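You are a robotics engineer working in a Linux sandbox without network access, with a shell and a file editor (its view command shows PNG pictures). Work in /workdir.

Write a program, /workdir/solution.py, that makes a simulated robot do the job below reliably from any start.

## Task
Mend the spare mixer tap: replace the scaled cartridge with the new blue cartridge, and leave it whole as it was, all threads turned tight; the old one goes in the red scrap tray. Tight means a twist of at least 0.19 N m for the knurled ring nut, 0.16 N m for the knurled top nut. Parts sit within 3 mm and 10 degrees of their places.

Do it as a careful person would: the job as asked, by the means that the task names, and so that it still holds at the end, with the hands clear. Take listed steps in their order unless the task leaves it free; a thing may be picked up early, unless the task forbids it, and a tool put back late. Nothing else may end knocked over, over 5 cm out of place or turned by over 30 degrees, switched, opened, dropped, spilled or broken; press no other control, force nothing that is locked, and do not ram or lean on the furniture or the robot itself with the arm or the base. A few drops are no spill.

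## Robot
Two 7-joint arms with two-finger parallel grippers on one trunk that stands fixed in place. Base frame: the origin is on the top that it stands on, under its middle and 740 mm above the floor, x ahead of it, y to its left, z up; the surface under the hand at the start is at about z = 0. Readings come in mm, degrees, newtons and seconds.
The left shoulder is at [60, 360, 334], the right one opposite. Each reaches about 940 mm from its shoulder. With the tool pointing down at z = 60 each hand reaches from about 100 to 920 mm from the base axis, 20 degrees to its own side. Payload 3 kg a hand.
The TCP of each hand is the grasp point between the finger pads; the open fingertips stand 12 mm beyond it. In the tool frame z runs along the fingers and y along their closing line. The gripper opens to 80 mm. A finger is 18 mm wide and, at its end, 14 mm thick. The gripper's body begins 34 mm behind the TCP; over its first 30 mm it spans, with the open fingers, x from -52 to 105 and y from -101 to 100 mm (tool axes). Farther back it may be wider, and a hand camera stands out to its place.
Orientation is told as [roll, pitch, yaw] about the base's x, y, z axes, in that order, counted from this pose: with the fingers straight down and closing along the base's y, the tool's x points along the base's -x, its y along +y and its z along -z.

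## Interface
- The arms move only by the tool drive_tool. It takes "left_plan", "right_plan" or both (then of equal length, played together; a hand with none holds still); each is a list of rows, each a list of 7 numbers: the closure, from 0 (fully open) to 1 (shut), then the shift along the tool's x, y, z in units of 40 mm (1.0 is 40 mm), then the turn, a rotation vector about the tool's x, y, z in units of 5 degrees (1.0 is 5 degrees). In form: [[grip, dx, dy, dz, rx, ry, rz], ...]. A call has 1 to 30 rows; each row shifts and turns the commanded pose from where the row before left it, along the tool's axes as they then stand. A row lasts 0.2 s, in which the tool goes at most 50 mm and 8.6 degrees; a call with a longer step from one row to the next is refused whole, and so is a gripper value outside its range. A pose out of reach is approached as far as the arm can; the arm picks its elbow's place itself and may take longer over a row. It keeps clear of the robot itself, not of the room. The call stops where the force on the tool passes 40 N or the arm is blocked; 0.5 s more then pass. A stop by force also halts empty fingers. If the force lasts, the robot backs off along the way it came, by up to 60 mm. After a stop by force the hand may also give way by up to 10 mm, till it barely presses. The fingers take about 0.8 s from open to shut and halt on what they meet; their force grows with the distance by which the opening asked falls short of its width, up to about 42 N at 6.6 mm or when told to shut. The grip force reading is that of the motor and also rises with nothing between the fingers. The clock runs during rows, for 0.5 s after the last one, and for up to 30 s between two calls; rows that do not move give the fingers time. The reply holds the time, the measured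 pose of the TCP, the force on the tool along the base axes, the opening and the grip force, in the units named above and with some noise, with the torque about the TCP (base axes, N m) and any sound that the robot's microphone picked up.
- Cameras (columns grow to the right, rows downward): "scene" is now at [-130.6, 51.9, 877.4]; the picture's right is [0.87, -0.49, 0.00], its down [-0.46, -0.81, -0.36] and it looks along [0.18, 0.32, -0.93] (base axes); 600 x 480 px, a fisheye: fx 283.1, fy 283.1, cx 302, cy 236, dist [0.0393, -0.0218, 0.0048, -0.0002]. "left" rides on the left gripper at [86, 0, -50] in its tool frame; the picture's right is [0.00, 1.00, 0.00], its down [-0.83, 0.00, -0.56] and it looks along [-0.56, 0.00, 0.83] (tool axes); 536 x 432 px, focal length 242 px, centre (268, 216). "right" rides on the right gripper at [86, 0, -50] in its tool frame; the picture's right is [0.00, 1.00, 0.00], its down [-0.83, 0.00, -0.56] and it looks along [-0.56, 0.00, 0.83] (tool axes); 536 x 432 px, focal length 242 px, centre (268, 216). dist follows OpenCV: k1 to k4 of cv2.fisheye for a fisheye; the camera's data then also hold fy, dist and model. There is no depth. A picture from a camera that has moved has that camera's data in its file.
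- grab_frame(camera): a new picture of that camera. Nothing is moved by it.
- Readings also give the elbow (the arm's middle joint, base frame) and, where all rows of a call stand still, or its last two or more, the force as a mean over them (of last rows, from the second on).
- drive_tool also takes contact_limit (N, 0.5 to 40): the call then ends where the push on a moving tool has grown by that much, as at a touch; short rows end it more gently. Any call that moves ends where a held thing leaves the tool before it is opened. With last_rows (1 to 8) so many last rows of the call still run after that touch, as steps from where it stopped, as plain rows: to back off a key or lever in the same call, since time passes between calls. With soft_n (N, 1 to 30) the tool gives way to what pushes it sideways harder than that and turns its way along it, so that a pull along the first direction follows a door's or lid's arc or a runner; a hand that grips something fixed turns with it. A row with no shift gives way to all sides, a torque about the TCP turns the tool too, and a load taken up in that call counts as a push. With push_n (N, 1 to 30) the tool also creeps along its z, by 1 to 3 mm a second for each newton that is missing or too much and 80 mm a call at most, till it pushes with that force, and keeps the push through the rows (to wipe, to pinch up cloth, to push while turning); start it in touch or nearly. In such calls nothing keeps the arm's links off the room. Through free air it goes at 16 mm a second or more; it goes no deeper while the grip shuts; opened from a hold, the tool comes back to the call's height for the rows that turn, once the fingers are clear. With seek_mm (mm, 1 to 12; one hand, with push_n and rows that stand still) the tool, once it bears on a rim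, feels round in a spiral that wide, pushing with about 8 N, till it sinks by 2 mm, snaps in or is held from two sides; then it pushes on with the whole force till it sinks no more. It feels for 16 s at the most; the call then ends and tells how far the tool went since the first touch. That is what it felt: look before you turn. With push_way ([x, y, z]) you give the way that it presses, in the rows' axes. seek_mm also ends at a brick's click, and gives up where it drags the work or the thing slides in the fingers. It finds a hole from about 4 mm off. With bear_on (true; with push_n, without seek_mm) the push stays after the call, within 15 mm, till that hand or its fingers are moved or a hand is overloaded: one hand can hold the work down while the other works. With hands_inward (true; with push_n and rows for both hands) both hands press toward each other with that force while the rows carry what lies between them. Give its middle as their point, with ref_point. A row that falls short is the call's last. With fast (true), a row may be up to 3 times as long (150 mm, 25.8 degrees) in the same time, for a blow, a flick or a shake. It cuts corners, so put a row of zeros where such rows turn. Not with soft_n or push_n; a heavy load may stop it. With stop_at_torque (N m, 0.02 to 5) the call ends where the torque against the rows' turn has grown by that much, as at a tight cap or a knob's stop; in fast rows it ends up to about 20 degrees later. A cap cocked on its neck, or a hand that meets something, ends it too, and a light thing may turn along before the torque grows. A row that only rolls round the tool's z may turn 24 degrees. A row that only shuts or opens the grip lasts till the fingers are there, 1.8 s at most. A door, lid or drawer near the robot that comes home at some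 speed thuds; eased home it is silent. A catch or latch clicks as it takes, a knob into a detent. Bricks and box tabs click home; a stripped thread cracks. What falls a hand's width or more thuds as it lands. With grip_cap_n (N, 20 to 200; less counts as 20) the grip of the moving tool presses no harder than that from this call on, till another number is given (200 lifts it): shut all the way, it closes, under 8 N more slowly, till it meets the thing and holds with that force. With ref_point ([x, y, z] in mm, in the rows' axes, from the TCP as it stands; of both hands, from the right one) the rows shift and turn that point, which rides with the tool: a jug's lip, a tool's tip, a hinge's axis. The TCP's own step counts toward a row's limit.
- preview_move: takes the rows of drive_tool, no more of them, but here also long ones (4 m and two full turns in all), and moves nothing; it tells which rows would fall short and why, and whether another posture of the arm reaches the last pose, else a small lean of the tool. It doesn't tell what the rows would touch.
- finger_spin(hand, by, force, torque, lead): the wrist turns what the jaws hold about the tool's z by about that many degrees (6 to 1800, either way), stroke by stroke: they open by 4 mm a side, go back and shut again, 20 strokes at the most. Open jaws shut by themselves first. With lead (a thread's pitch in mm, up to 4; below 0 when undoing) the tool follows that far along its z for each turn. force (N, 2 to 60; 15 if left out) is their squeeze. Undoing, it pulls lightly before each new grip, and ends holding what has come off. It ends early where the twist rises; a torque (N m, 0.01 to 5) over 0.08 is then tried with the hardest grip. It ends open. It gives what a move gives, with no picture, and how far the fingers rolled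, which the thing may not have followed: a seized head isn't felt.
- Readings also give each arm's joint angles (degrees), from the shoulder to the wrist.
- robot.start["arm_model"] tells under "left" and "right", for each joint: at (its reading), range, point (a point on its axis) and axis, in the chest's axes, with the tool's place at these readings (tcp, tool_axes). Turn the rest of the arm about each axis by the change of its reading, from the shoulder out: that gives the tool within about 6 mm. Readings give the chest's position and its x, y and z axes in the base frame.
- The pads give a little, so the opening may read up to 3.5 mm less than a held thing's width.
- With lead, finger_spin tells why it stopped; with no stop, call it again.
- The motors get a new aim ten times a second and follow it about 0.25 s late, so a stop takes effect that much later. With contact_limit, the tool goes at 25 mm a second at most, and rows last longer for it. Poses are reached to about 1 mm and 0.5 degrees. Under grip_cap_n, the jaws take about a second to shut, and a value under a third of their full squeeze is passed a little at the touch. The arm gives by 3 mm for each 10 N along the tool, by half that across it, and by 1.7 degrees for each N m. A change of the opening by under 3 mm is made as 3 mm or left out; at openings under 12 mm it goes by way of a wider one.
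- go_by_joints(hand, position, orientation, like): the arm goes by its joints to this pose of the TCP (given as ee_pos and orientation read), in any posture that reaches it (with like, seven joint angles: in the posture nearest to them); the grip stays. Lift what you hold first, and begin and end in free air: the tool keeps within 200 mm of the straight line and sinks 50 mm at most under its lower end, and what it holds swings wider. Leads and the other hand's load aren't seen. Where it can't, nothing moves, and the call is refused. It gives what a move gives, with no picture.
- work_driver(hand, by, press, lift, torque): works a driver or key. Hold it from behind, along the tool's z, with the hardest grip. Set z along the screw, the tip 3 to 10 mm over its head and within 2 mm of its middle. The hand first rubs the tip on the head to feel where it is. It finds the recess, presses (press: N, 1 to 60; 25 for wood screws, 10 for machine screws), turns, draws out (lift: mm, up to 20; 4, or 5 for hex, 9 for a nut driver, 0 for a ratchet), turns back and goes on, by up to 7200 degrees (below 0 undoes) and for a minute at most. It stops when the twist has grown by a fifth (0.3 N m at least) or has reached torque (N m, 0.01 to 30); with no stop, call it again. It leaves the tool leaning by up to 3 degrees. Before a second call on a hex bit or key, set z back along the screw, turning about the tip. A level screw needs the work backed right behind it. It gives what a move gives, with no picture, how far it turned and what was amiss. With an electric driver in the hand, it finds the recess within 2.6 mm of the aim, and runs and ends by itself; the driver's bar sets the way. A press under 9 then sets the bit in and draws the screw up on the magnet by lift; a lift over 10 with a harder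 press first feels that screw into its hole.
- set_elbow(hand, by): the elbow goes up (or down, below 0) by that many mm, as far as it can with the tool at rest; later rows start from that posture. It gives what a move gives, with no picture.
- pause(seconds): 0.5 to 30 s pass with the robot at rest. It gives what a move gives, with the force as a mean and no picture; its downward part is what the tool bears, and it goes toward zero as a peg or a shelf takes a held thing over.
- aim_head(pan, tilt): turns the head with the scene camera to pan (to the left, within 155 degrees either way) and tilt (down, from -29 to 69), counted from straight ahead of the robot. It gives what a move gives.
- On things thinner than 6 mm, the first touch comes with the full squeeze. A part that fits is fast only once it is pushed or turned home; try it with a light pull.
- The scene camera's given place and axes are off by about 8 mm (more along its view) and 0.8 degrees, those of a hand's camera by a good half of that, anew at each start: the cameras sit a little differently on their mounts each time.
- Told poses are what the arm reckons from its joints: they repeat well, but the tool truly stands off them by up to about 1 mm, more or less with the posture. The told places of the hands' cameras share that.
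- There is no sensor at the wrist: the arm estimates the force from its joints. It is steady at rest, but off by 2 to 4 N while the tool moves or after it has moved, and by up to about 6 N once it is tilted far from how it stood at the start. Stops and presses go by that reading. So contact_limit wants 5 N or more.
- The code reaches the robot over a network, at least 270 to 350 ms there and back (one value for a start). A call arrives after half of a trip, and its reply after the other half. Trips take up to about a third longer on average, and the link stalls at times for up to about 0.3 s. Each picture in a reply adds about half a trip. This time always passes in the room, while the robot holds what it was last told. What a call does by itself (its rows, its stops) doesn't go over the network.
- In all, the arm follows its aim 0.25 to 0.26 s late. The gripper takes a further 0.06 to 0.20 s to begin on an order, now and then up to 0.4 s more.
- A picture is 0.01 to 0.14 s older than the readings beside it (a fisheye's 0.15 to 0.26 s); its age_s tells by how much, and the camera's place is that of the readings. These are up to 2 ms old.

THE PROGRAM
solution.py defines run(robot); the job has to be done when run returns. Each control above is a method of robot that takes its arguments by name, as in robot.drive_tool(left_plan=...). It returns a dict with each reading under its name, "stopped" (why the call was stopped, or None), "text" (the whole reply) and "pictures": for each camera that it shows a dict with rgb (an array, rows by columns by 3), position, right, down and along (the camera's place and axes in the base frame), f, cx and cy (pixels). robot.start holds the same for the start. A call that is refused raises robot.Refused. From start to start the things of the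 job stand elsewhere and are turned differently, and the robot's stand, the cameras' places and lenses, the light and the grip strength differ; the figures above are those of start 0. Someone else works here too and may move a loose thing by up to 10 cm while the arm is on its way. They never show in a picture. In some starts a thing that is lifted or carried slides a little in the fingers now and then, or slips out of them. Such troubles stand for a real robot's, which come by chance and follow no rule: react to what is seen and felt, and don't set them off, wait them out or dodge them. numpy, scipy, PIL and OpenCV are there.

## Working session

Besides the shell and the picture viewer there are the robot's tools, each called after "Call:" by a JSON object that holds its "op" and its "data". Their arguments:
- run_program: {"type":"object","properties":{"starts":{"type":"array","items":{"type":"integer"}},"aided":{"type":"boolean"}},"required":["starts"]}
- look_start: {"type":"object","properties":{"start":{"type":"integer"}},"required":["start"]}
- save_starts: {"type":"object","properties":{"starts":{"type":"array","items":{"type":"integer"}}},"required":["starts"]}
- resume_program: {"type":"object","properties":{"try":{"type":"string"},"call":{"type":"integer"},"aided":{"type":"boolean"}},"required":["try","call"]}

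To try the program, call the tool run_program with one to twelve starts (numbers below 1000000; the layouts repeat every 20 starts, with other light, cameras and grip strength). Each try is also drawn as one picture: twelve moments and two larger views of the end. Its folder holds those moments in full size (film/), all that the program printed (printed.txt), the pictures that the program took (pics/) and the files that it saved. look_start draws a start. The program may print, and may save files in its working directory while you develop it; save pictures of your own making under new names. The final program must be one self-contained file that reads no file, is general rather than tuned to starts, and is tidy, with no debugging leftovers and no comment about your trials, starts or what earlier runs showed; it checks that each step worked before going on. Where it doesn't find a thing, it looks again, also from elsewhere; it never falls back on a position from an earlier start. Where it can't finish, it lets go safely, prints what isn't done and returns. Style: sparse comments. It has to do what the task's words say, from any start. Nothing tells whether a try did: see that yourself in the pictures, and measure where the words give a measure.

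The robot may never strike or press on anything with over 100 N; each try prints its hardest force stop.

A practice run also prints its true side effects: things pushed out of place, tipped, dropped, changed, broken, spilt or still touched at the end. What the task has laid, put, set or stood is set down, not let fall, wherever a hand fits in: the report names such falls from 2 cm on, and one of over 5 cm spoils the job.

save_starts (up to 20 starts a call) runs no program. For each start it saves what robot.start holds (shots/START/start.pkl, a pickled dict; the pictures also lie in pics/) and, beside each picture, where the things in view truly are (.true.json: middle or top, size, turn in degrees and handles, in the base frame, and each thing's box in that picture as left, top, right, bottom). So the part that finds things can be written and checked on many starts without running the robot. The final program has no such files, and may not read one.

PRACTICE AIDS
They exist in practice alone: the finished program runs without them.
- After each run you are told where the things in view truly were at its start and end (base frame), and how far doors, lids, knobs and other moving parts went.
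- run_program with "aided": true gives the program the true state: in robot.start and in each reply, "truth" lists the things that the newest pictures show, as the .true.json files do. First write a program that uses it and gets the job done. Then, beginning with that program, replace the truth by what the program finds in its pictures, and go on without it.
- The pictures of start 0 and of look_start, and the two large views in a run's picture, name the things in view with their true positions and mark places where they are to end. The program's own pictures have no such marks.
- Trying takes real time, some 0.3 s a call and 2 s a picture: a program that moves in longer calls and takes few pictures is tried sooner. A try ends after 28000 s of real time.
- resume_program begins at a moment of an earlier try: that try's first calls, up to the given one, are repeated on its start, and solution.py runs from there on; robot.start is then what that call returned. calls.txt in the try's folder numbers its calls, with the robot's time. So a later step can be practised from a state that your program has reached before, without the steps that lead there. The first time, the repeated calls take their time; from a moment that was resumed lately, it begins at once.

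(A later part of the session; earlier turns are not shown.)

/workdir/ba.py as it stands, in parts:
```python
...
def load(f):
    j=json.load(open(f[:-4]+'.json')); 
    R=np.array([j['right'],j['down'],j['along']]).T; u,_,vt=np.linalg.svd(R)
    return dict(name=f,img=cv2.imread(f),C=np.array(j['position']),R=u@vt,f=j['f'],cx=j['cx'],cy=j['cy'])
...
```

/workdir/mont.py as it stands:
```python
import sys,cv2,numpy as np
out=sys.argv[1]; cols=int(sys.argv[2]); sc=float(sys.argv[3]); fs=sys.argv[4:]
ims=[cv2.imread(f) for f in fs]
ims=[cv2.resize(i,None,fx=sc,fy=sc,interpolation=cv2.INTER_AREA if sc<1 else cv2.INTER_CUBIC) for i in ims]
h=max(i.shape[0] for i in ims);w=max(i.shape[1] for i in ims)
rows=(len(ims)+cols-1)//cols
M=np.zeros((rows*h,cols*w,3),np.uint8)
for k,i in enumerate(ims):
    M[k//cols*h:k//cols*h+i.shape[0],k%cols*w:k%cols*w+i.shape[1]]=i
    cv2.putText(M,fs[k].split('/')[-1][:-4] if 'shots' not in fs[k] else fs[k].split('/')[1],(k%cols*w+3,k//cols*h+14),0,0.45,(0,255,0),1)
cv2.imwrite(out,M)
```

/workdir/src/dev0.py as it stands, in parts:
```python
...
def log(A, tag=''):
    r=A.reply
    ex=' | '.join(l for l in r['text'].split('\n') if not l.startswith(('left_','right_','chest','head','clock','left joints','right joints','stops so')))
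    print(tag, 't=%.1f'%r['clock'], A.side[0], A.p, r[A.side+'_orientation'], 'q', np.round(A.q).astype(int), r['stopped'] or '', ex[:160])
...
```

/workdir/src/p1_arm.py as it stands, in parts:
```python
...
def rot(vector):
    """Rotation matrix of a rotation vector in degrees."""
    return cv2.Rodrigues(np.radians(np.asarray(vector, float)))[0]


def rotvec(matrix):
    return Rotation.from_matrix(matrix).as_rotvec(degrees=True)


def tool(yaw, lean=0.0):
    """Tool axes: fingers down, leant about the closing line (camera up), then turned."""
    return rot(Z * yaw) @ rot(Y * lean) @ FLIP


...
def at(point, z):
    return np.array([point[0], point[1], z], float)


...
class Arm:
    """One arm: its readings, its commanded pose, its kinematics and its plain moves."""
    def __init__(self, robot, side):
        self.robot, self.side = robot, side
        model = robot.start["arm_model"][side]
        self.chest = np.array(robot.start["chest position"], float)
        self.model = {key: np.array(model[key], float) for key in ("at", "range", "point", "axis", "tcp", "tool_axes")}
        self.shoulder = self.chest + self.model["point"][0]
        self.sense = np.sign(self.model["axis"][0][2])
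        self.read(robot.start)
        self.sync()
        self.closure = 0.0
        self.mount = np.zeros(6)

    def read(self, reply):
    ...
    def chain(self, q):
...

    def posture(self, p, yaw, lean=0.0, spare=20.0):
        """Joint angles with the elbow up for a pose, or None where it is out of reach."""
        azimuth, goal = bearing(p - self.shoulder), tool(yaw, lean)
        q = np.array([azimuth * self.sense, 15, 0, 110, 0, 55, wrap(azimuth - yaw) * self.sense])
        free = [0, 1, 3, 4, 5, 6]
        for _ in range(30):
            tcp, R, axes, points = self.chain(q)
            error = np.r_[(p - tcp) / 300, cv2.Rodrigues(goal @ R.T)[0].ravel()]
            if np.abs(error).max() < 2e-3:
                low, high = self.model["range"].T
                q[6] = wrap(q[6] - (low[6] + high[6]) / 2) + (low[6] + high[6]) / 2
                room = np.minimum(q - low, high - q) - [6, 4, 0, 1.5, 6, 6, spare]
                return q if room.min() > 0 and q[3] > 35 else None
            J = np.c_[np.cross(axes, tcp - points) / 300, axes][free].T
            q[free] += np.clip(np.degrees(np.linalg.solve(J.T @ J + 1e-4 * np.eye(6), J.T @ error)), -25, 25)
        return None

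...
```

Call:
{"op": "run_program", "data": {"starts": [20,22,23,27,28,30,31,36,38], "aided": true}}

```text
start 20: the program ran to its end; ended at 57 s after 43 calls; force stops 0; side effects: none; picture: runs/020_start20/film.png
truly, at the start (base frame, mm): blue cartridge middle [309.0, 180.0, 36.0], turned 177.0 degrees; loose chrome lever middle [232.0, 35.0, 125.0], turned -90.0 degrees; chrome dome middle [232.0, -5.0, 103.0], turned -90.0 degrees; knurled top nut middle [232.0, -5.0, 141.0], turned -90.0 degrees; mend scrap top [88.0, 142.0, 4.0], turned 17.0 degrees; vent tube middle [412.0, -143.0, 51.0], turned 90.0 degrees; tap leaflet middle [520.0, 120.0, 133.0], turned -94.0 degrees; vent tube middle [412.0, -205.0, 51.0], turned 90.0 degrees; vent tube middle [412.0, -267.0, 51.0], turned 90.0 degrees; vent stand middle [412.0, -205.0, 23.0], turned -90.0 degrees; green baby bottle middle [307.0, -150.0, 55.0], turned -70.0 degrees; yellow baby bottle middle [307.0, -233.0, 55.0], turned -50.0 degrees
truly, at the end (base frame, mm): blue cartridge middle [309.0, 180.0, 36.0], turned 177.0 degrees; loose chrome lever middle [232.0, 35.0, 125.0], turned -90.0 degrees; chrome dome middle [232.0, -5.0, 103.0], turned -90.0 degrees; knurled top nut middle [232.0, -5.0, 141.0], turned -90.0 degrees; mend scrap top [88.0, 142.0, 4.0], turned 17.0 degrees; tap leaflet middle [520.0, 120.0, 133.0], turned -94.0 degrees; red scrap tray middle [88.0, 142.0, 13.0], turned 17.0 degrees; vent tube middle [412.0, -143.0, 51.0], turned 90.0 degrees; green baby bottle middle [307.0, -150.0, 55.0], turned -70.0 degrees; yellow hood middle [197.0, -143.0, 23.0], turned 90.0 degrees; pan support middle [297.0, 550.0, 22.0], turned -70.0 degrees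; vent stand middle [412.0, -205.0, 23.0], turned -90.0 degrees; yellow baby bottle middle [307.0, -233.0, 55.0], turned -50.0 degrees; pink collar middle [197.0, -221.0, 10.0], turned 90.0 degrees

start 22: the program ran to its end; ended at 53 s after 32 calls; force stops 0; side effects: none; picture: runs/020_start22/film.png
truly, at the start (base frame, mm): loose chrome lever middle [282.0, 385.0, 125.0], turned -90.0 degrees; chrome dome middle [282.0, 345.0, 103.0], turned -90.0 degrees; knurled top nut middle [282.0, 345.0, 141.0], turned -90.0 degrees; mend scrap top [282.0, 585.0, 4.0], turned -90.0 degrees; vent tube middle [462.0, 83.0, 51.0], turned 90.0 degrees; vent tube middle [462.0, 145.0, 51.0], turned 90.0 degrees; vent tube middle [462.0, 207.0, 51.0], turned 90.0 degrees; yellow baby bottle middle [357.0, 117.0, 55.0], turned -50.0 degrees; tap leaflet middle [628.0, 493.0, 133.0], turned -90.0 degrees; vent stand middle [462.0, 145.0, 23.0], turned -90.0 degrees; baby bottle leaflet middle [631.0, -105.0, 133.0], turned -90.0 degrees; green baby bottle middle [357.0, 200.0, 55.0], turned -70.0 degrees; red scrap tray middle [282.0, 585.0, 13.0], turned -90.0 degrees; yellow hood middle [247.0, 207.0, 23.0], turned 90.0 degrees; bottle holder middle [357.0, -105.0, 16.0], turned -90.0 degrees; green hood middle [247.0, -27.0, 23.0], turned 90.0 degrees
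truly, at the end (base frame, mm): blue cartridge middle [161.0, 576.0, 36.0], turned 18.0 degrees; loose chrome lever middle [282.0, 385.0, 125.0], turned -90.0 degrees; chrome dome middle [282.0, 345.0, 103.0], turned -90.0 degrees; knurled top nut middle [282.0, 345.0, 141.0], turned -90.0 degrees; yellow hood middle [247.0, 207.0, 23.0], turned 90.0 degrees; green baby bottle middle [357.0, 200.0, 55.0], turned -70.0 degrees; vent tube middle [462.0, 207.0, 51.0], turned 90.0 degrees; yellow baby bottle middle [357.0, 117.0, 55.0], turned -50.0 degrees; pink collar middle [247.0, 129.0, 10.0], turned 90.0 degrees; vent tube middle [462.0, 145.0, 51.0], turned 90.0 degrees; red scrap tray middle [282.0, 585.0, 13.0], turned -90.0 degrees; vent stand middle [462.0, 145.0, 23.0], turned -90.0 degrees; vent tube middle [462.0, 83.0, 51.0], turned 90.0 degrees; teat middle [247.0, 51.0, 19.0], turned 90.0 degrees; tap leaflet middle [628.0, 493.0, 133.0], turned -90.0 degrees; green hood middle [247.0, -27.0, 23.0], turned 90.0 degrees

start 23: the program ran to its end; ended at 61 s after 43 calls; force stops 0; side effects: none; picture: runs/020_start23/film.png
truly, at the start (base frame, mm): blue cartridge middle [389.0, -26.0, 36.0], turned -111.0 degrees; loose chrome lever middle [282.0, 85.0, 125.0], turned -90.0 degrees; chrome dome middle [282.0, 45.0, 103.0], turned -90.0 degrees; knurled top nut middle [282.0, 45.0, 141.0], turned -90.0 degrees; mend scrap top [282.0, 285.0, 4.0], turned -90.0 degrees; vent tube middle [462.0, -93.0, 51.0], turned 90.0 degrees; vent tube middle [462.0, -155.0, 51.0], turned 90.0 degrees; vent tube middle [462.0, -217.0, 51.0], turned 90.0 degrees; tap leaflet middle [559.0, 237.0, 133.0], turned -83.0 degrees; vent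 stand middle [462.0, -155.0, 23.0], turned -90.0 degrees; green baby bottle middle [357.0, -100.0, 55.0], turned -70.0 degrees; yellow baby bottle middle [357.0, -183.0, 55.0], turned -50.0 degrees; baby bottle leaflet middle [631.0, -405.0, 133.0], turned -90.0 degrees; red scrap tray middle [282.0, 285.0, 13.0], turned -90.0 degrees; pan support middle [347.0, 600.0, 22.0], turned -70.0 degrees
truly, at the end (base frame, mm): blue cartridge middle [389.0, -26.0, 36.0], turned -111.0 degrees; loose chrome lever middle [282.0, 85.0, 125.0], turned -90.0 degrees; chrome dome middle [282.0, 45.0, 103.0], turned -90.0 degrees; knurled top nut middle [282.0, 45.0, 141.0], turned -90.0 degrees; mend scrap top [282.0, 285.0, 4.0], turned -90.0 degrees; vent tube middle [462.0, -93.0, 51.0], turned 90.0 degrees; green baby bottle middle [357.0, -100.0, 55.0], turned -70.0 degrees; vent tube middle [462.0, -155.0, 51.0], turned 90.0 degrees; yellow baby bottle middle [357.0, -183.0, 55.0], turned -50.0 degrees; vent stand middle [462.0, -155.0, 23.0], turned -90.0 degrees; yellow hood middle [247.0, -93.0, 23.0], turned 90.0 degrees; vent tube middle [462.0, -217.0, 51.0], turned 90.0 degrees; pink collar middle [247.0, -171.0, 10.0], turned 90.0 degrees; teat middle [247.0, -249.0, 19.0], turned 90.0 degrees; tap leaflet middle [559.0, 237.0, 133.0], turned -83.0 degrees; green hood middle [247.0, -327.0, 23.0], turned 90.0 degrees

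start 27: the program ran to its end; ended at 59 s after 43 calls; force stops 0; side effects: none; picture: runs/020_start27/film.png
truly, at the start (base frame, mm): blue cartridge middle [384.0, 281.0, 36.0], turned 162.0 degrees; loose chrome lever middle [282.0, 385.0, 125.0], turned -90.0 degrees; chrome dome middle [282.0, 345.0, 103.0], turned -90.0 degrees; knurled top nut middle [282.0, 345.0, 141.0], turned -90.0 degrees; vent tube middle [462.0, 83.0, 51.0], turned 90.0 degrees; baby bottle leaflet middle [631.0, -105.0, 133.0], turned -90.0 degrees; vent tube middle [462.0, 145.0, 51.0], turned 90.0 degrees; vent tube middle [462.0, 207.0, 51.0], turned 90.0 degrees; tap leaflet middle [560.0, 505.0, 133.0], turned -82.0 degrees; vent stand middle [462.0, 145.0, 23.0], turned -90.0 degrees; yellow baby bottle middle [357.0, 117.0, 55.0], turned -50.0 degrees; bottle holder middle [357.0, -105.0, 16.0], turned -90.0 degrees; green baby bottle middle [357.0, 200.0, 55.0], turned -70.0 degrees; green hood middle [247.0, -27.0, 23.0], turned 90.0 degrees; teat middle [247.0, 51.0, 19.0], turned 90.0 degrees; teat middle [247.0, -105.0, 19.0], turned 90.0 degrees
truly, at the end (base frame, mm): blue cartridge middle [384.0, 281.0, 36.0], turned 162.0 degrees; loose chrome lever middle [282.0, 385.0, 125.0], turned -90.0 degrees; chrome dome middle [282.0, 345.0, 103.0], turned -90.0 degrees; knurled top nut middle [282.0, 345.0, 141.0], turned -90.0 degrees; mend scrap top [208.0, 570.0, 4.0], turned 87.0 degrees; vent tube middle [462.0, 207.0, 51.0], turned 90.0 degrees; green baby bottle middle [357.0, 200.0, 55.0], turned -70.0 degrees; vent tube middle [462.0, 145.0, 51.0], turned 90.0 degrees; yellow baby bottle middle [357.0, 117.0, 55.0], turned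 -50.0 degrees; yellow hood middle [247.0, 207.0, 23.0], turned 90.0 degrees; vent stand middle [462.0, 145.0, 23.0], turned -90.0 degrees; vent tube middle [462.0, 83.0, 51.0], turned 90.0 degrees; pink collar middle [247.0, 129.0, 10.0], turned 90.0 degrees; tap leaflet middle [560.0, 505.0, 133.0], turned -82.0 degrees; teat middle [247.0, 51.0, 19.0], turned 90.0 degrees; green hood middle [247.0, -27.0, 23.0], turned 90.0 degrees

start 28: the program ran to its end; ended at 54 s after 37 calls; force stops 0; side effects: none; picture: runs/020_start28/film.png
truly, at the start (base frame, mm): blue cartridge middle [103.0, 178.0, 36.0], turned -69.0 degrees; loose chrome lever middle [232.0, 85.0, 125.0], turned -90.0 degrees; chrome dome middle [232.0, 45.0, 103.0], turned -90.0 degrees; knurled top nut middle [232.0, 45.0, 141.0], turned -90.0 degrees; mend scrap top [232.0, 285.0, 4.0], turned -90.0 degrees; pan support middle [297.0, 600.0, 22.0], turned -70.0 degrees; tap leaflet middle [472.0, 177.0, 133.0], turned -103.0 degrees; vent tube middle [412.0, -93.0, 51.0], turned 90.0 degrees; red scrap tray middle [232.0, 285.0, 13.0], turned -90.0 degrees; vent tube middle [412.0, -155.0, 51.0], turned 90.0 degrees; vent tube middle [412.0, -217.0, 51.0], turned 90.0 degrees; vent stand middle [412.0, -155.0, 23.0], turned -90.0 degrees
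truly, at the end (base frame, mm): blue cartridge middle [103.0, 178.0, 36.0], turned -69.0 degrees; loose chrome lever middle [232.0, 85.0, 125.0], turned -90.0 degrees; chrome dome middle [232.0, 45.0, 103.0], turned -90.0 degrees; knurled top nut middle [232.0, 45.0, 141.0], turned -90.0 degrees; mend scrap top [232.0, 285.0, 4.0], turned -90.0 degrees; red scrap tray middle [232.0, 285.0, 13.0], turned -90.0 degrees; tap leaflet middle [472.0, 177.0, 133.0], turned -103.0 degrees; pink collar middle [197.0, -171.0, 10.0], turned 90.0 degrees
no -160
no -100
no 80

start 30: the program ran to its end; ended at 61 s after 43 calls; force stops 0; side effects: none; picture: runs/020_start30/film.png
truly, at the start (base frame, mm): blue cartridge middle [199.0, 222.0, 36.0], turned -51.0 degrees; loose chrome lever middle [232.0, 135.0, 125.0], turned -90.0 degrees; chrome dome middle [232.0, 95.0, 103.0], turned -90.0 degrees; knurled top nut middle [232.0, 95.0, 141.0], turned -90.0 degrees; mend scrap top [232.0, 335.0, 4.0], turned -90.0 degrees; tap leaflet middle [580.0, 278.0, 133.0], turned -89.0 degrees; vent tube middle [412.0, -43.0, 51.0], turned 90.0 degrees; vent tube middle [412.0, -105.0, 51.0], turned 90.0 degrees; vent tube middle [412.0, -167.0, 51.0], turned 90.0 degrees; vent stand middle [412.0, -105.0, 23.0], turned -90.0 degrees; pan support middle [297.0, 650.0, 22.0], turned -70.0 degrees; green baby bottle middle [307.0, -50.0, 55.0], turned -70.0 degrees
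truly, at the end (base frame, mm): blue cartridge middle [199.0, 222.0, 36.0], turned -51.0 degrees; loose chrome lever middle [232.0, 135.0, 125.0], turned -90.0 degrees; chrome dome middle [232.0, 95.0, 103.0], turned -90.0 degrees; knurled top nut middle [232.0, 95.0, 141.0], turned -90.0 degrees; mend scrap top [232.0, 335.0, 4.0], turned -90.0 degrees; red scrap tray middle [232.0, 335.0, 13.0], turned -90.0 degrees; yellow hood middle [197.0, -43.0, 23.0], turned 90.0 degrees; green baby bottle middle [307.0, -50.0, 55.0], turned -70.0 degrees; vent tube middle [412.0, -43.0, 51.0], turned 90.0 degrees; pink collar middle [197.0, -121.0, 10.0], turned 90.0 degrees; tap leaflet middle [580.0, 278.0, 133.0], turned -89.0 degrees; yellow baby bottle middle [307.0, -133.0, 55.0], turned -50.0 degrees; vent tube middle [412.0, -105.0, 51.0], turned 90.0 degrees; vent stand middle [412.0, -105.0, 23.0], turned -90.0 degrees; teat middle [197.0, -199.0, 19.0], turned 90.0 degrees

start 31: the program ran to its end; ended at 50 s after 37 calls; force stops 0; side effects: none; picture: runs/020_start31/film.png
truly, at the start (base frame, mm): blue cartridge middle [164.0, 231.0, 36.0], turned 19.0 degrees; loose chrome lever middle [282.0, 85.0, 125.0], turned -90.0 degrees; chrome dome middle [282.0, 45.0, 103.0], turned -90.0 degrees; knurled top nut middle [282.0, 45.0, 141.0], turned -90.0 degrees; mend scrap top [282.0, 285.0, 4.0], turned -90.0 degrees; vent tube middle [462.0, -93.0, 51.0], turned 90.0 degrees; tap leaflet middle [625.0, 74.0, 133.0], turned -91.0 degrees; vent tube middle [462.0, -155.0, 51.0], turned 90.0 degrees; vent tube middle [462.0, -217.0, 51.0], turned 90.0 degrees; vent stand middle [462.0, -155.0, 23.0], turned -90.0 degrees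; green baby bottle middle [357.0, -100.0, 55.0], turned -70.0 degrees; pan support middle [347.0, 600.0, 22.0], turned -70.0 degrees; yellow baby bottle middle [357.0, -183.0, 55.0], turned -50.0 degrees
truly, at the end (base frame, mm): blue cartridge middle [164.0, 231.0, 36.0], turned 19.0 degrees; loose chrome lever middle [282.0, 85.0, 125.0], turned -90.0 degrees; mend scrap top [282.0, 285.0, 4.0], turned -90.0 degrees; red scrap tray middle [282.0, 285.0, 13.0], turned -90.0 degrees; yellow hood middle [247.0, -93.0, 23.0], turned 90.0 degrees; coffee pot ring middle [172.0, 610.0, 6.0], turned 90.0 degrees; pink collar middle [247.0, -171.0, 10.0], turned 90.0 degrees; pan support middle [347.0, 600.0, 22.0], turned -70.0 degrees
no -160
no 20
no 80

start 36: the program ran to its end; ended at 56 s after 43 calls; force stops 0; side effects: none; picture: runs/020_start36/film.png
truly, at the start (base frame, mm): blue cartridge middle [380.0, -20.0, 36.0], turned -36.0 degrees; loose chrome lever middle [282.0, 85.0, 125.0], turned -90.0 degrees; chrome dome middle [282.0, 45.0, 103.0], turned -90.0 degrees; knurled top nut middle [282.0, 45.0, 141.0], turned -90.0 degrees; mend scrap top [151.0, 208.0, 4.0], turned 8.0 degrees; vent tube middle [462.0, -93.0, 51.0], turned 90.0 degrees; vent tube middle [462.0, -155.0, 51.0], turned 90.0 degrees; tap leaflet middle [534.0, 196.0, 133.0], turned -90.0 degrees; vent tube middle [462.0, -217.0, 51.0], turned 90.0 degrees; vent stand middle [462.0, -155.0, 23.0], turned -90.0 degrees; green baby bottle middle [357.0, -100.0, 55.0], turned -70.0 degrees; yellow baby bottle middle [357.0, -183.0, 55.0], turned -50.0 degrees
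truly, at the end (base frame, mm): blue cartridge middle [380.0, -20.0, 36.0], turned -36.0 degrees; loose chrome lever middle [282.0, 85.0, 125.0], turned -90.0 degrees; chrome dome middle [282.0, 45.0, 103.0], turned -90.0 degrees; knurled top nut middle [282.0, 45.0, 141.0], turned -90.0 degrees; mend scrap top [151.0, 208.0, 4.0], turned 8.0 degrees; vent tube middle [462.0, -93.0, 51.0], turned 90.0 degrees; green baby bottle middle [357.0, -100.0, 55.0], turned -70.0 degrees; vent tube middle [462.0, -155.0, 51.0], turned 90.0 degrees; yellow baby bottle middle [357.0, -183.0, 55.0], turned -50.0 degrees; yellow hood middle [247.0, -93.0, 23.0], turned 90.0 degrees; vent stand middle [462.0, -155.0, 23.0], turned -90.0 degrees; vent tube middle [462.0, -217.0, 51.0], turned 90.0 degrees; pink collar middle [247.0, -171.0, 10.0], turned 90.0 degrees; tap leaflet middle [534.0, 196.0, 133.0], turned -90.0 degrees; teat middle [247.0, -249.0, 19.0], turned 90.0 degrees; red scrap tray middle [151.0, 208.0, 13.0], turned 8.0 degrees

start 38: the program ran to its end; ended at 60 s after 43 calls; force stops 0; side effects: none; picture: runs/020_start38/film.png
truly, at the start (base frame, mm): blue cartridge middle [228.0, 262.0, 36.0], turned -125.0 degrees; loose chrome lever middle [232.0, 35.0, 125.0], turned -90.0 degrees; chrome dome middle [232.0, -5.0, 103.0], turned -90.0 degrees; knurled top nut middle [232.0, -5.0, 141.0], turned -90.0 degrees; mend scrap top [212.0, 157.0, 4.0], turned -4.0 degrees; tap leaflet middle [562.0, 29.0, 133.0], turned -88.0 degrees; vent tube middle [412.0, -143.0, 51.0], turned 90.0 degrees; vent tube middle [412.0, -205.0, 51.0], turned 90.0 degrees; vent tube middle [412.0, -267.0, 51.0], turned 90.0 degrees; pan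 support middle [297.0, 550.0, 22.0], turned -70.0 degrees; vent stand middle [412.0, -205.0, 23.0], turned -90.0 degrees; green baby bottle middle [307.0, -150.0, 55.0], turned -70.0 degrees; baby bottle leaflet middle [581.0, -455.0, 133.0], turned -90.0 degrees; yellow baby bottle middle [307.0, -233.0, 55.0], turned -50.0 degrees
truly, at the end (base frame, mm): blue cartridge middle [228.0, 262.0, 36.0], turned -125.0 degrees; loose chrome lever middle [232.0, 35.0, 125.0], turned -90.0 degrees; mend scrap top [212.0, 157.0, 4.0], turned -4.0 degrees; red scrap tray middle [212.0, 157.0, 13.0], turned -4.0 degrees; pan support middle [297.0, 550.0, 22.0], turned -70.0 degrees; coffee pot ring middle [122.0, 560.0, 6.0], turned 90.0 degrees; tap leaflet middle [562.0, 29.0, 133.0], turned -88.0 degrees
```

```bash
cd /workdir; python3 mont.py v/a.png 4 0.9 runs/019_start33/pics/0{0[1-9],[1-9]?}_*.png
```

```text
(no output)
```

View /workdir/v/a.png

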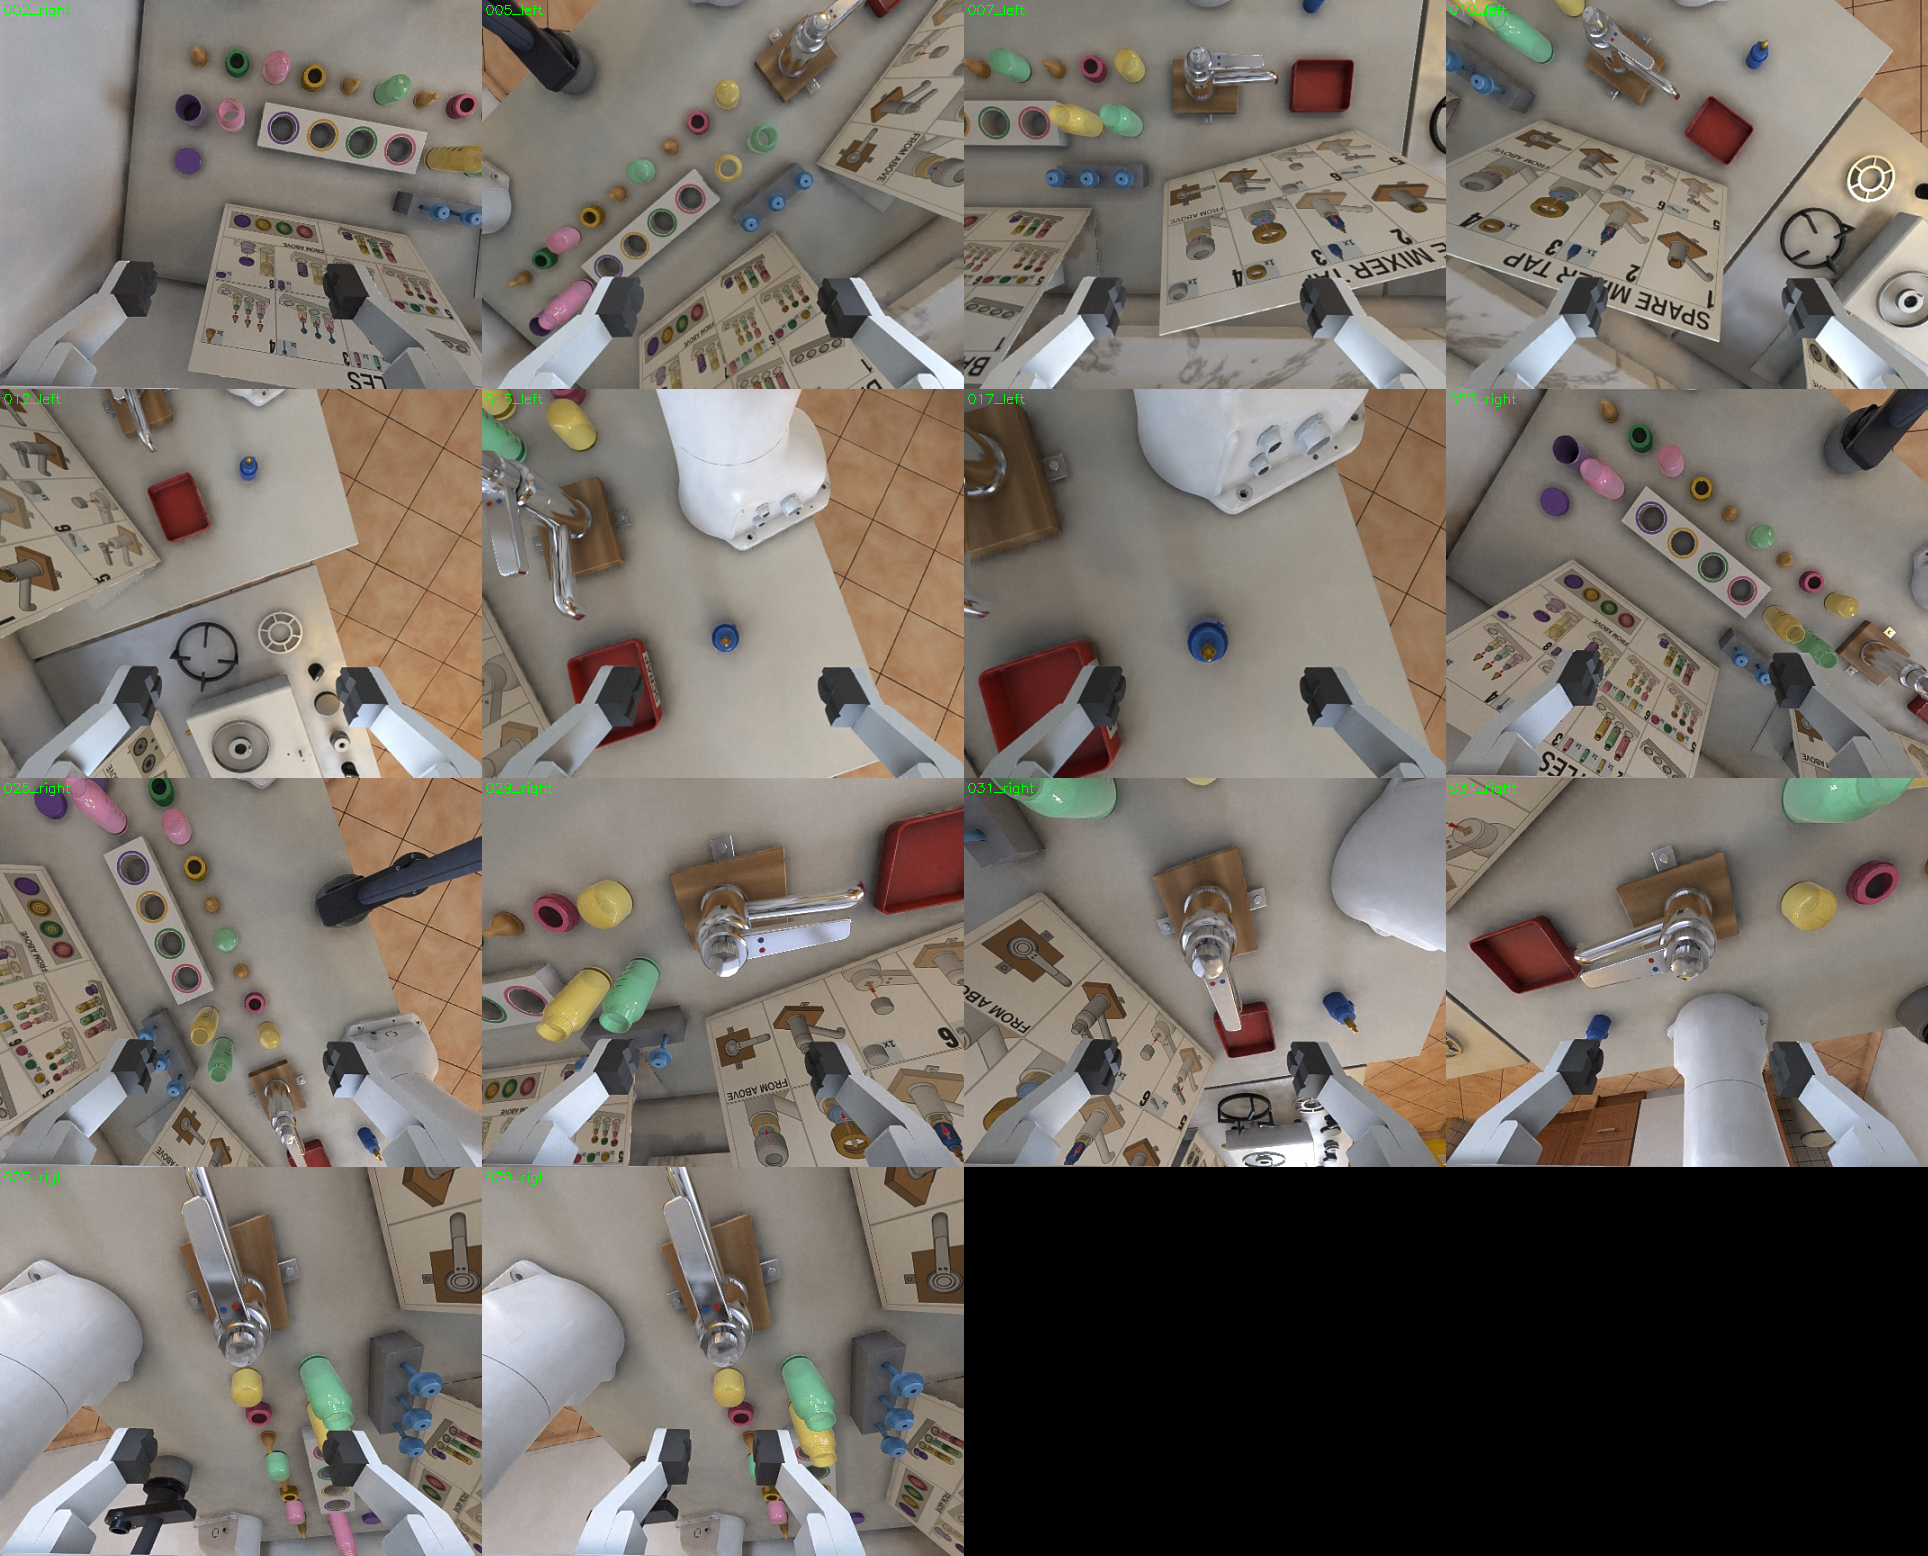

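```bash
cd /workdir && cat > src/p2_view.py <<'E'


class View:
    """A hand camera's picture, with the camera's place as told and the arm that holds its correction."""

    def __init__(self, picture, arm):
        self.arm, self.opening = arm, arm.opening
        self.rgb = np.asarray(picture["rgb"])
        self.told = camera_pose(picture)
        self.f, self.centre = picture["f"], np.array([picture["cx"], picture["cy"]]) - 0.5
        self.tool = self.told[1] @ arm.camera[1].T
        self.tcp = self.told[0] - self.tool @ arm.camera[0]
        self.log = np.log(cv2.GaussianBlur(self.rgb.astype(np.float32), (0, 0), 0.7) + 10)
        self.size = np.array(self.rgb.shape[1::-1])
        self.cache = {}

    @property
    def pose(self):
        place, axes = self.told
        return place + axes @ self.arm.mount[:3], axes @ rot(self.arm.mount[3:])

    def project(self, points):
        place, axes = self.pose
        local = (np.asarray(points, float) - place) @ axes
        return self.centre + self.f * local[..., :2] / np.maximum(local[..., 2:], 1e-3)

    def rays(self, pixels):
        flat = (np.asarray(pixels, float) - self.centre) / self.f
        return np.concatenate([flat, np.ones_like(flat[..., :1])], -1) @ self.pose[1].T

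    def on_level(self, pixels, z):
        place, rays = self.pose[0], self.rays(pixels)
        return place + rays * ((z - place[2]) / np.minimum(rays[..., 2:], -1e-3))

    def sample(self, image, pixels, outside=0.0):
        pixels = np.asarray(pixels, np.float32)
        flat = np.clip(pixels.reshape(-1, 2), -9, 9999)
        count = len(flat)
        grid = np.resize(flat, (count // 1000 + 1, 1000, 2))
        values = cv2.remap(image.astype(np.float32, copy=False), grid, None, cv2.INTER_LINEAR, borderValue=(outside,) * 3)
        return values.reshape(-1, *image.shape[2:])[:count].reshape(*pixels.shape[:-1], *image.shape[2:])

    @property
    def clear(self):
        """Pixels that the fingers do not hide."""
        if "clear" not in self.cache:
            mask = np.ones(self.rgb.shape[:2], np.uint8)
            for side in (-1, 1):
                corners = [[x, side * (self.opening / 2 + y), z] for x in (-13, 13)
                           for y, z in ((-3, 15), (19, 15), (-3, -14), (36, -22), (2, -45), (50, -45))]
                outline = cv2.convexHull(self.project(self.tcp + corners @ self.tool.T).astype(np.int32))
                cv2.fillConvexPoly(mask, outline, 0)
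            self.cache["clear"] = mask > 0
        return self.cache["clear"]

    @property
    def ground(self):
        """Where each pixel's ray meets the level of the bench."""
        return self.on_level(np.indices(self.size).T, 0.0)

    @property
    def smooth(self):
        if "smooth" not in self.cache:
            soft = cv2.GaussianBlur(self.log, (0, 0), 1.0)
            slope = np.hypot(cv2.Sobel(soft, cv2.CV_32F, 1, 0), cv2.Sobel(soft, cv2.CV_32F, 0, 1)).mean(2) / 8
            self.cache["smooth"] = slope < max(0.011, 3.2 * np.percentile(slope, 25))
        return self.cache["smooth"]

    @property
    def tint(self):
        """Log colours with the bench's grey taken as neutral."""
        if "tint" not in self.cache:
            plain = self.log[self.smooth & self.clear]
            plain = plain[np.ptp(plain, axis=1) < max(0.35, np.percentile(np.ptp(plain, axis=1), 20))]
            self.cache["tint"] = self.log - np.median(plain, axis=0)
        return self.cache["tint"]


def camera_pose(picture):
    axes = np.array([picture["right"], picture["down"], picture["along"]], float).T
    return np.array(picture["position"], float), Rotation.from_matrix(axes).as_matrix()
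E
python3 - <<'E'
s=open('/workdir/src/p1_arm.py').read()
s=s.replace("""        self.mount = np.zeros(6)
""","""        place, axes = camera_pose(robot.start["pictures"][side])
        self.camera = self.R.T @ (place - self.p), self.R.T @ axes
        self.mount = np.zeros(6)
""")
s+='''
    def look(self):
        return View(self.robot.grab_frame(camera=self.side)["pictures"][self.side], self)
'''
open('/workdir/src/p1_arm.py','w').write(s)
E
cat > off.py <<'E'
"""offline helpers"""
import pickle,glob,json,sys,time,os
import numpy as np,cv2
exec(''.join(open(f).read() for f in sorted(glob.glob('/workdir/src/p[0-9]*.py'))))
def loadpic(f):
    j=json.load(open(f[:-4]+'.json')); j['rgb']=cv2.imread(f)[...,::-1].copy(); return j
class Rb: pass
def arms_of(start,d):
    r=Rb(); r.start=dict(start); r.start['pictures']={s:loadpic(f'{d}/pics/000_{s}.png') for s in ('left','right')}
    return {s:Arm(r,s) for s in ('left','right')}
def survey(d):
    D=pickle.load(open(d+'/data.pkl','rb')); A=arms_of(D['start'],d); V=[]
    for s in D['shots']:
        A[s['side']].read(s['reply']); v=View(s['pic'],A[s['side']]); v.tag=s['tag']; v.reply=s['reply']; V.append(v)
    return A,V,D['truth']
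SURV=sorted(glob.glob('/workdir/runs/019_*')+glob.glob('/workdir/runs/020_*'))
def mont(ims,cols,sc=1,out='/workdir/v/a.png'):
    ims=[cv2.resize(np.ascontiguousarray(i),None,fx=sc,fy=sc,interpolation=cv2.INTER_AREA if sc<1 else cv2.INTER_CUBIC) for i in ims]
    h=max(i.shape[0] for i in ims);w=max(i.shape[1] for i in ims)
    M=np.zeros((-(-len(ims)//cols)*h,cols*w,3),np.uint8)
    for k,i in enumerate(ims): M[k//cols*h:k//cols*h+i.shape[0],k%cols*w:k%cols*w+i.shape[1]]=i
    cv2.imwrite(out,M[...,::-1])
E
cat > t1.py <<'E'
from off import *
ims=[]
for k,d in enumerate(SURV):
    A,V,T=survey(d)
    print(d[-7:],A['right'].camera[0].round(2),A['left'].camera[0].round(2),rotvec(A['right'].camera[1]).round(2))
    for v in (V[2 if k%2 else 1],[v for v in V if v.tag=='ring'][k%4]):
        t=v.tint; grey=(np.ptp(t,axis=2)<0.2)&(abs(t.mean(2))<0.6)
        m=v.smooth&grey&v.clear
        n,lab,st,_=cv2.connectedComponentsWithStats(m.astype(np.uint8),connectivity=4)
        big=1+np.argmax(st[1:,4])
        o=v.rgb.copy(); o[m]=o[m]*[0.6,0.6,1.0]; o[lab==big]=v.rgb[lab==big]*[0.6,1,0.6]; o[~v.clear]=o[~v.clear]*[1,0.6,0.6]
        ims.append(o)
mont(ims,5,0.72)
E
python3 t1.py
```

```text
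start33 [ 86.2    0.35 -50.7 ] [ 86.2   -0.15 -50.8 ] [-26.91 -26.81  87.04]
start20 [ 86.3  -0.5 -51.2] [ 86.    0.2 -51. ] [-26.71 -26.82  87.04]
start22 [ 86.8  -0.1 -50.9] [ 86.01   0.   -50.85] [-26.82 -26.77  87.08]
start23 [ 86.2   0.1 -50.9] [ 86.   -0.4 -50.7] [-26.75 -26.85  87.05]
start27 [ 86.2   0.3 -51. ] [ 86.51  -0.45 -50.75] [-26.85 -26.79  86.97]
start28 [ 85.7  -0.1 -50.9] [ 86.51   0.66 -51.05] [-26.91 -26.76  87.09]
start30 [ 85.8   0.  -50.9] [ 86.6    0.15 -50.7 ] [-26.81 -26.74  87.08]
start31 [ 86.51   0.3  -51.15] [ 86.2  -0.5 -50.9] [-26.87 -26.79  87.03]
start36 [ 8.66e+01  6.00e-02 -5.11e+01] [ 85.8  -0.3 -50.6] [-26.79 -26.85  86.94]
start38 [ 85.49  -0.1  -50.75] [ 86.59   0.41 -50.85] [-26.86 -26.81  87.22]
```

View /workdir/v/a.png

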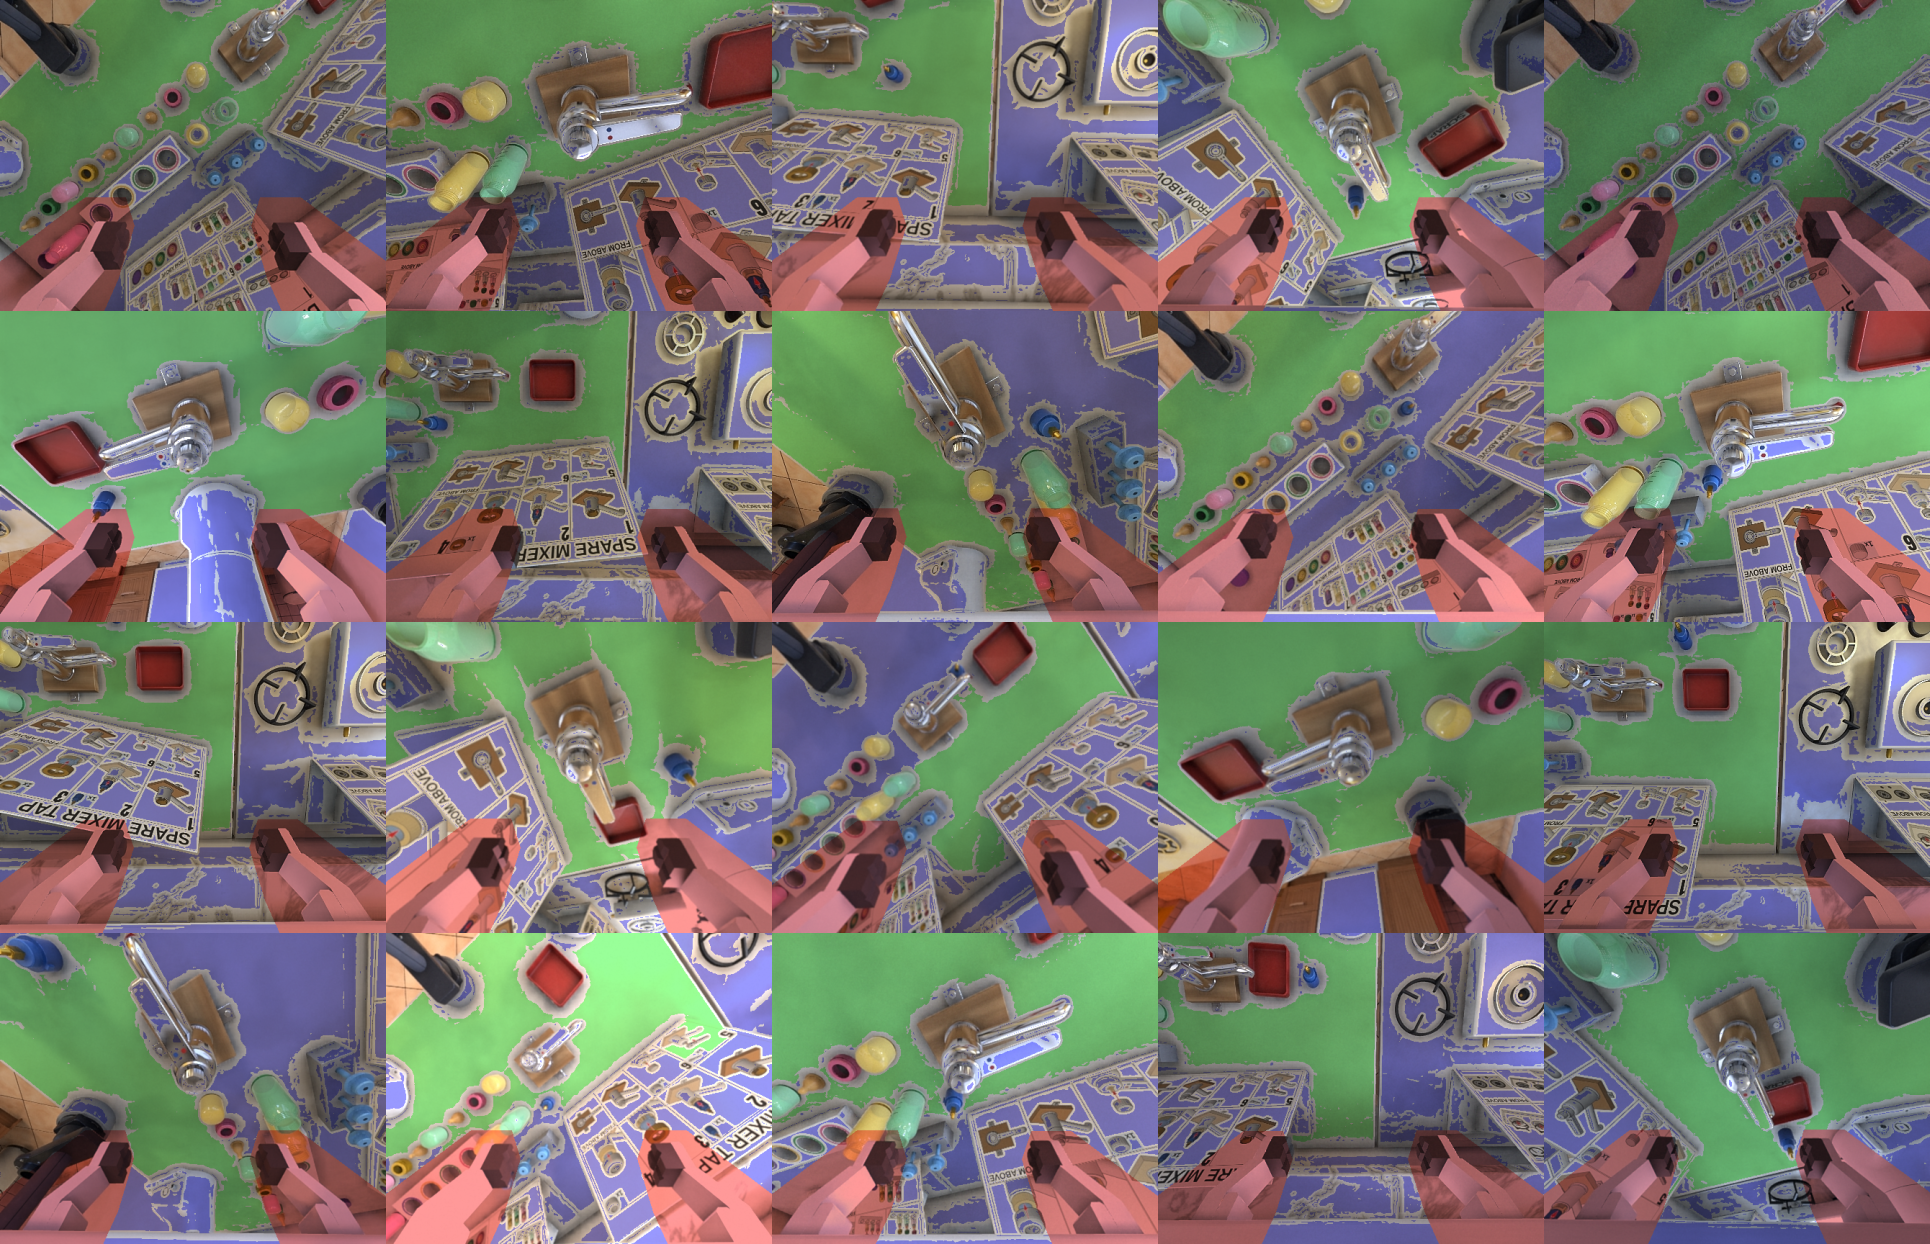

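```bash
cd /workdir && python3 - <<'E'
s=open('/workdir/src/p2_view.py').read()
s=s.replace("""                           for y, z in ((-3, 15), (19, 15), (-3, -14), (36, -22), (2, -45), (50, -45))]""","""                           for y, z in ((-3, 15), (16, 15), (-3, -14), (30, -22), (2, -45), (44, -45))]""")
s=s.replace("for x in (-13, 13)","for x in (-12, 12)")
s=s.replace('''        self.cache = {}
''','''        self.cache = {}
        self.body = np.concatenate([a.outline() for a in arm.pair])
''')
s=s.replace('''

def camera_pose''','''
    @property
    def bare(self):
        """Pixels that show the bare bench: large, smooth and grey."""
        if "bare" not in self.cache:
            ground = self.ground
            mask = self.smooth & self.clear & (np.ptp(self.tint, axis=2) < 0.2) & (np.abs(self.tint.mean(2)) < 0.6)
            mask &= (ground[..., :2] > Bench.LOW - 50).all(2) & (ground[..., :2] < Bench.HIGH + 50).all(2)
            mask = mask.astype(np.uint8)
            depth = (self.body - self.pose[0]) @ self.pose[1][:, 2]
            for pixel, distance in zip(self.project(self.body), depth):
                if distance > 120 and np.abs(pixel).max() < 2000:
                    cv2.circle(mask, pixel.astype(int), int(75 * self.f / distance), 0, -1)
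            mask = cv2.morphologyEx(mask, cv2.MORPH_OPEN, np.ones((3, 3), np.uint8))
            _, labels, stats, _ = cv2.connectedComponentsWithStats(mask, connectivity=4)
            self.cache["bare"] = (stats[:, 4] > 7000)[labels] & (mask > 0)
        return self.cache["bare"]


def camera_pose''')
s+='''

class Bench:
    """Heights of what stands on the bench: all that no line of sight to the bare bench has passed through."""

    LOW, HIGH, CELL, LAYER = np.array([-100.0, -560.0]), np.array([750.0, 860.0]), 5.0, 10.0

    def __init__(self):
        self.shape = ((self.HIGH - self.LOW) / self.CELL).astype(int)
        self.xy = np.moveaxis(np.indices(self.shape), 0, -1) * self.CELL + self.LOW
        self.votes = np.zeros((30, *self.shape), np.float32)

    def carve(self, view):
        bare = view.bare.astype(np.float32)
        place, axes = view.pose
        K = np.array([[view.f, 0, view.centre[0]], [0, view.f, view.centre[1]], [0, 0, 1]])
        for layer, votes in enumerate(self.votes):
            corner = at(self.LOW, layer * self.LAYER) - place
            if corner[2] < -60:
                warp = K @ axes.T @ np.array([Y * self.CELL, X * self.CELL, corner]).T
                ahead = (self.xy - place[:2]) @ axes[:2, 2] + corner[2] * axes[2, 2] > 0
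                votes += ahead * (cv2.warpPerspective(bare, warp, tuple(self.shape[::-1]), flags=cv2.INTER_LINEAR | cv2.WARP_INVERSE_MAP) > 0.9)

    def heights(self, need=2):
        return np.cumprod(self.votes < need, axis=0).sum(0) * self.LAYER
'''
open('/workdir/src/p2_view.py','w').write(s)
s=open('/workdir/src/p1_arm.py').read()
s=s.replace('''    def posture(self''','''    def outline(self):
        """Points along the arm from its foot to its forearm."""
        joints = self.chain(self.q)[3]
        ends = [at(self.shoulder, 40), joints[1], joints[2], joints[3], joints[4]]
        return np.concatenate([np.linspace(a, b, 8) for a, b in zip(ends, ends[1:])])

    def posture(self''')
s=s.replace("        self.mount = np.zeros(6)\n","        self.mount = np.zeros(6)\n        self.pair = [self]\n")
open('/workdir/src/p1_arm.py','w').write(s)
s=open('/workdir/off.py').read()
s=s.replace("    return {s:Arm(r,s) for s in ('left','right')}","    A={s:Arm(r,s) for s in ('left','right')}\n    for a in A.values(): a.pair=list(A.values())\n    return A")
s=s.replace("A[s['side']].read(s['reply']); v=","[a.read(s['reply']) for a in A.values()]; v=")
open('/workdir/off.py','w').write(s)
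E
cat > t2.py <<'E'
from off import *
ims=[]
for k,d in enumerate(SURV):
    A,V,T=survey(d)
    if k<3: print([ (v.tool.T@(v.tcp-v.reply[v.arm.side+'_ee_pos'])).round(1).tolist() for v in V if v.arm.side=='right'])
    B=Bench(); t=time.time()
    for v in V:
        if v.tag!='pads': B.carve(v)
    for need in (1,2):
        H=B.heights(need)
        o=cv2.applyColorMap(np.clip(H*1.5,0,255).astype(np.uint8),cv2.COLORMAP_TURBO)[...,::-1]
        o=cv2.resize(o,None,fx=2,fy=2,interpolation=cv2.INTER_NEAREST)
        bad=[]
        for n,t_ in T.items():
            if 'centre' not in t_: continue
            c=t_['centre']; s=t_['size']
            pts=np.array([[a*s[0]/2,b*s[1]/2,0] for a,b in((1,1),(1,-1),(-1,-1),(-1,1))])@rot(Z*t_['yaw']).T+c
            cv2.polylines(o,[((pts[:,1::-1]-B.LOW[::-1])/B.CELL*2+1).astype(np.int32)],True,(255,255,255),1)
            i=((np.array(c[:2])-B.LOW)/B.CELL).round().astype(int)
            if (i>0).all() and (i<B.shape).all():
                h=H[max(0,i[0]-3):i[0]+4,max(0,i[1]-3):i[1]+4].max()
                if h<t_['foot_top_z'][1]-5: bad.append((n[:12],h,t_['foot_top_z'][1]))
        print(d[-7:],need,'%.1fs'%(time.time()-t),bad)
        if k%2==0: ims.append(o[20:])
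mont(ims,2,1.2)
E
python3 t2.py
```

```text
[[0.2, 0.0, -0.4], [0.0, -0.5, -0.1], [0.1, -1.1, -0.1], [0.2, -0.1, -0.2], [-0.4, -1.0, -0.2], [0.0, -0.7, -0.0], [0.1, -0.4, -0.0], [0.1, -0.6, 0.1]]
start33 1 1.3s []
start33 2 1.3s []
[[0.3, -0.0, 0.2], [0.2, -0.1, 0.1], [0.7, 0.5, 0.3], [-0.5, 0.3, -0.2], [0.4, 0.4, 0.3], [0.2, 0.9, -0.1], [-0.7, 1.0, 0.2], [-0.7, 0.9, 0.1], [-0.7, 1.1, 0.0], [-0.1, 1.3, 0.2], [0.3, 0.7, 0.4], [0.4, -0.0, 0.5], [0.1, 0.1, 0.0]]
start20 1 1.5s []
start20 2 1.5s []
[[0.0, -0.0, -0.2], [0.7, -1.0, -0.9], [0.0, 0.7, 0.2], [0.1, 0.2, -0.4], [-0.9, 0.6, -0.5], [-0.5, -0.0, -0.3], [-0.5, 0.1, -0.0], [-0.6, -0.1, -0.3]]
start22 1 1.3s []
start22 2 1.3s []
start23 1 1.5s []
start23 2 1.5s []
start27 1 1.5s []
start27 2 1.5s []
start28 1 1.1s []
start28 2 1.1s []
start30 1 1.5s []
start30 2 1.5s []
start31 1 1.2s []
start31 2 1.2s []
start36 1 1.6s []
start36 2 1.6s []
start38 1 1.6s [('pan support', np.float64(10.0), 44.0)]
start38 2 1.6s []
```

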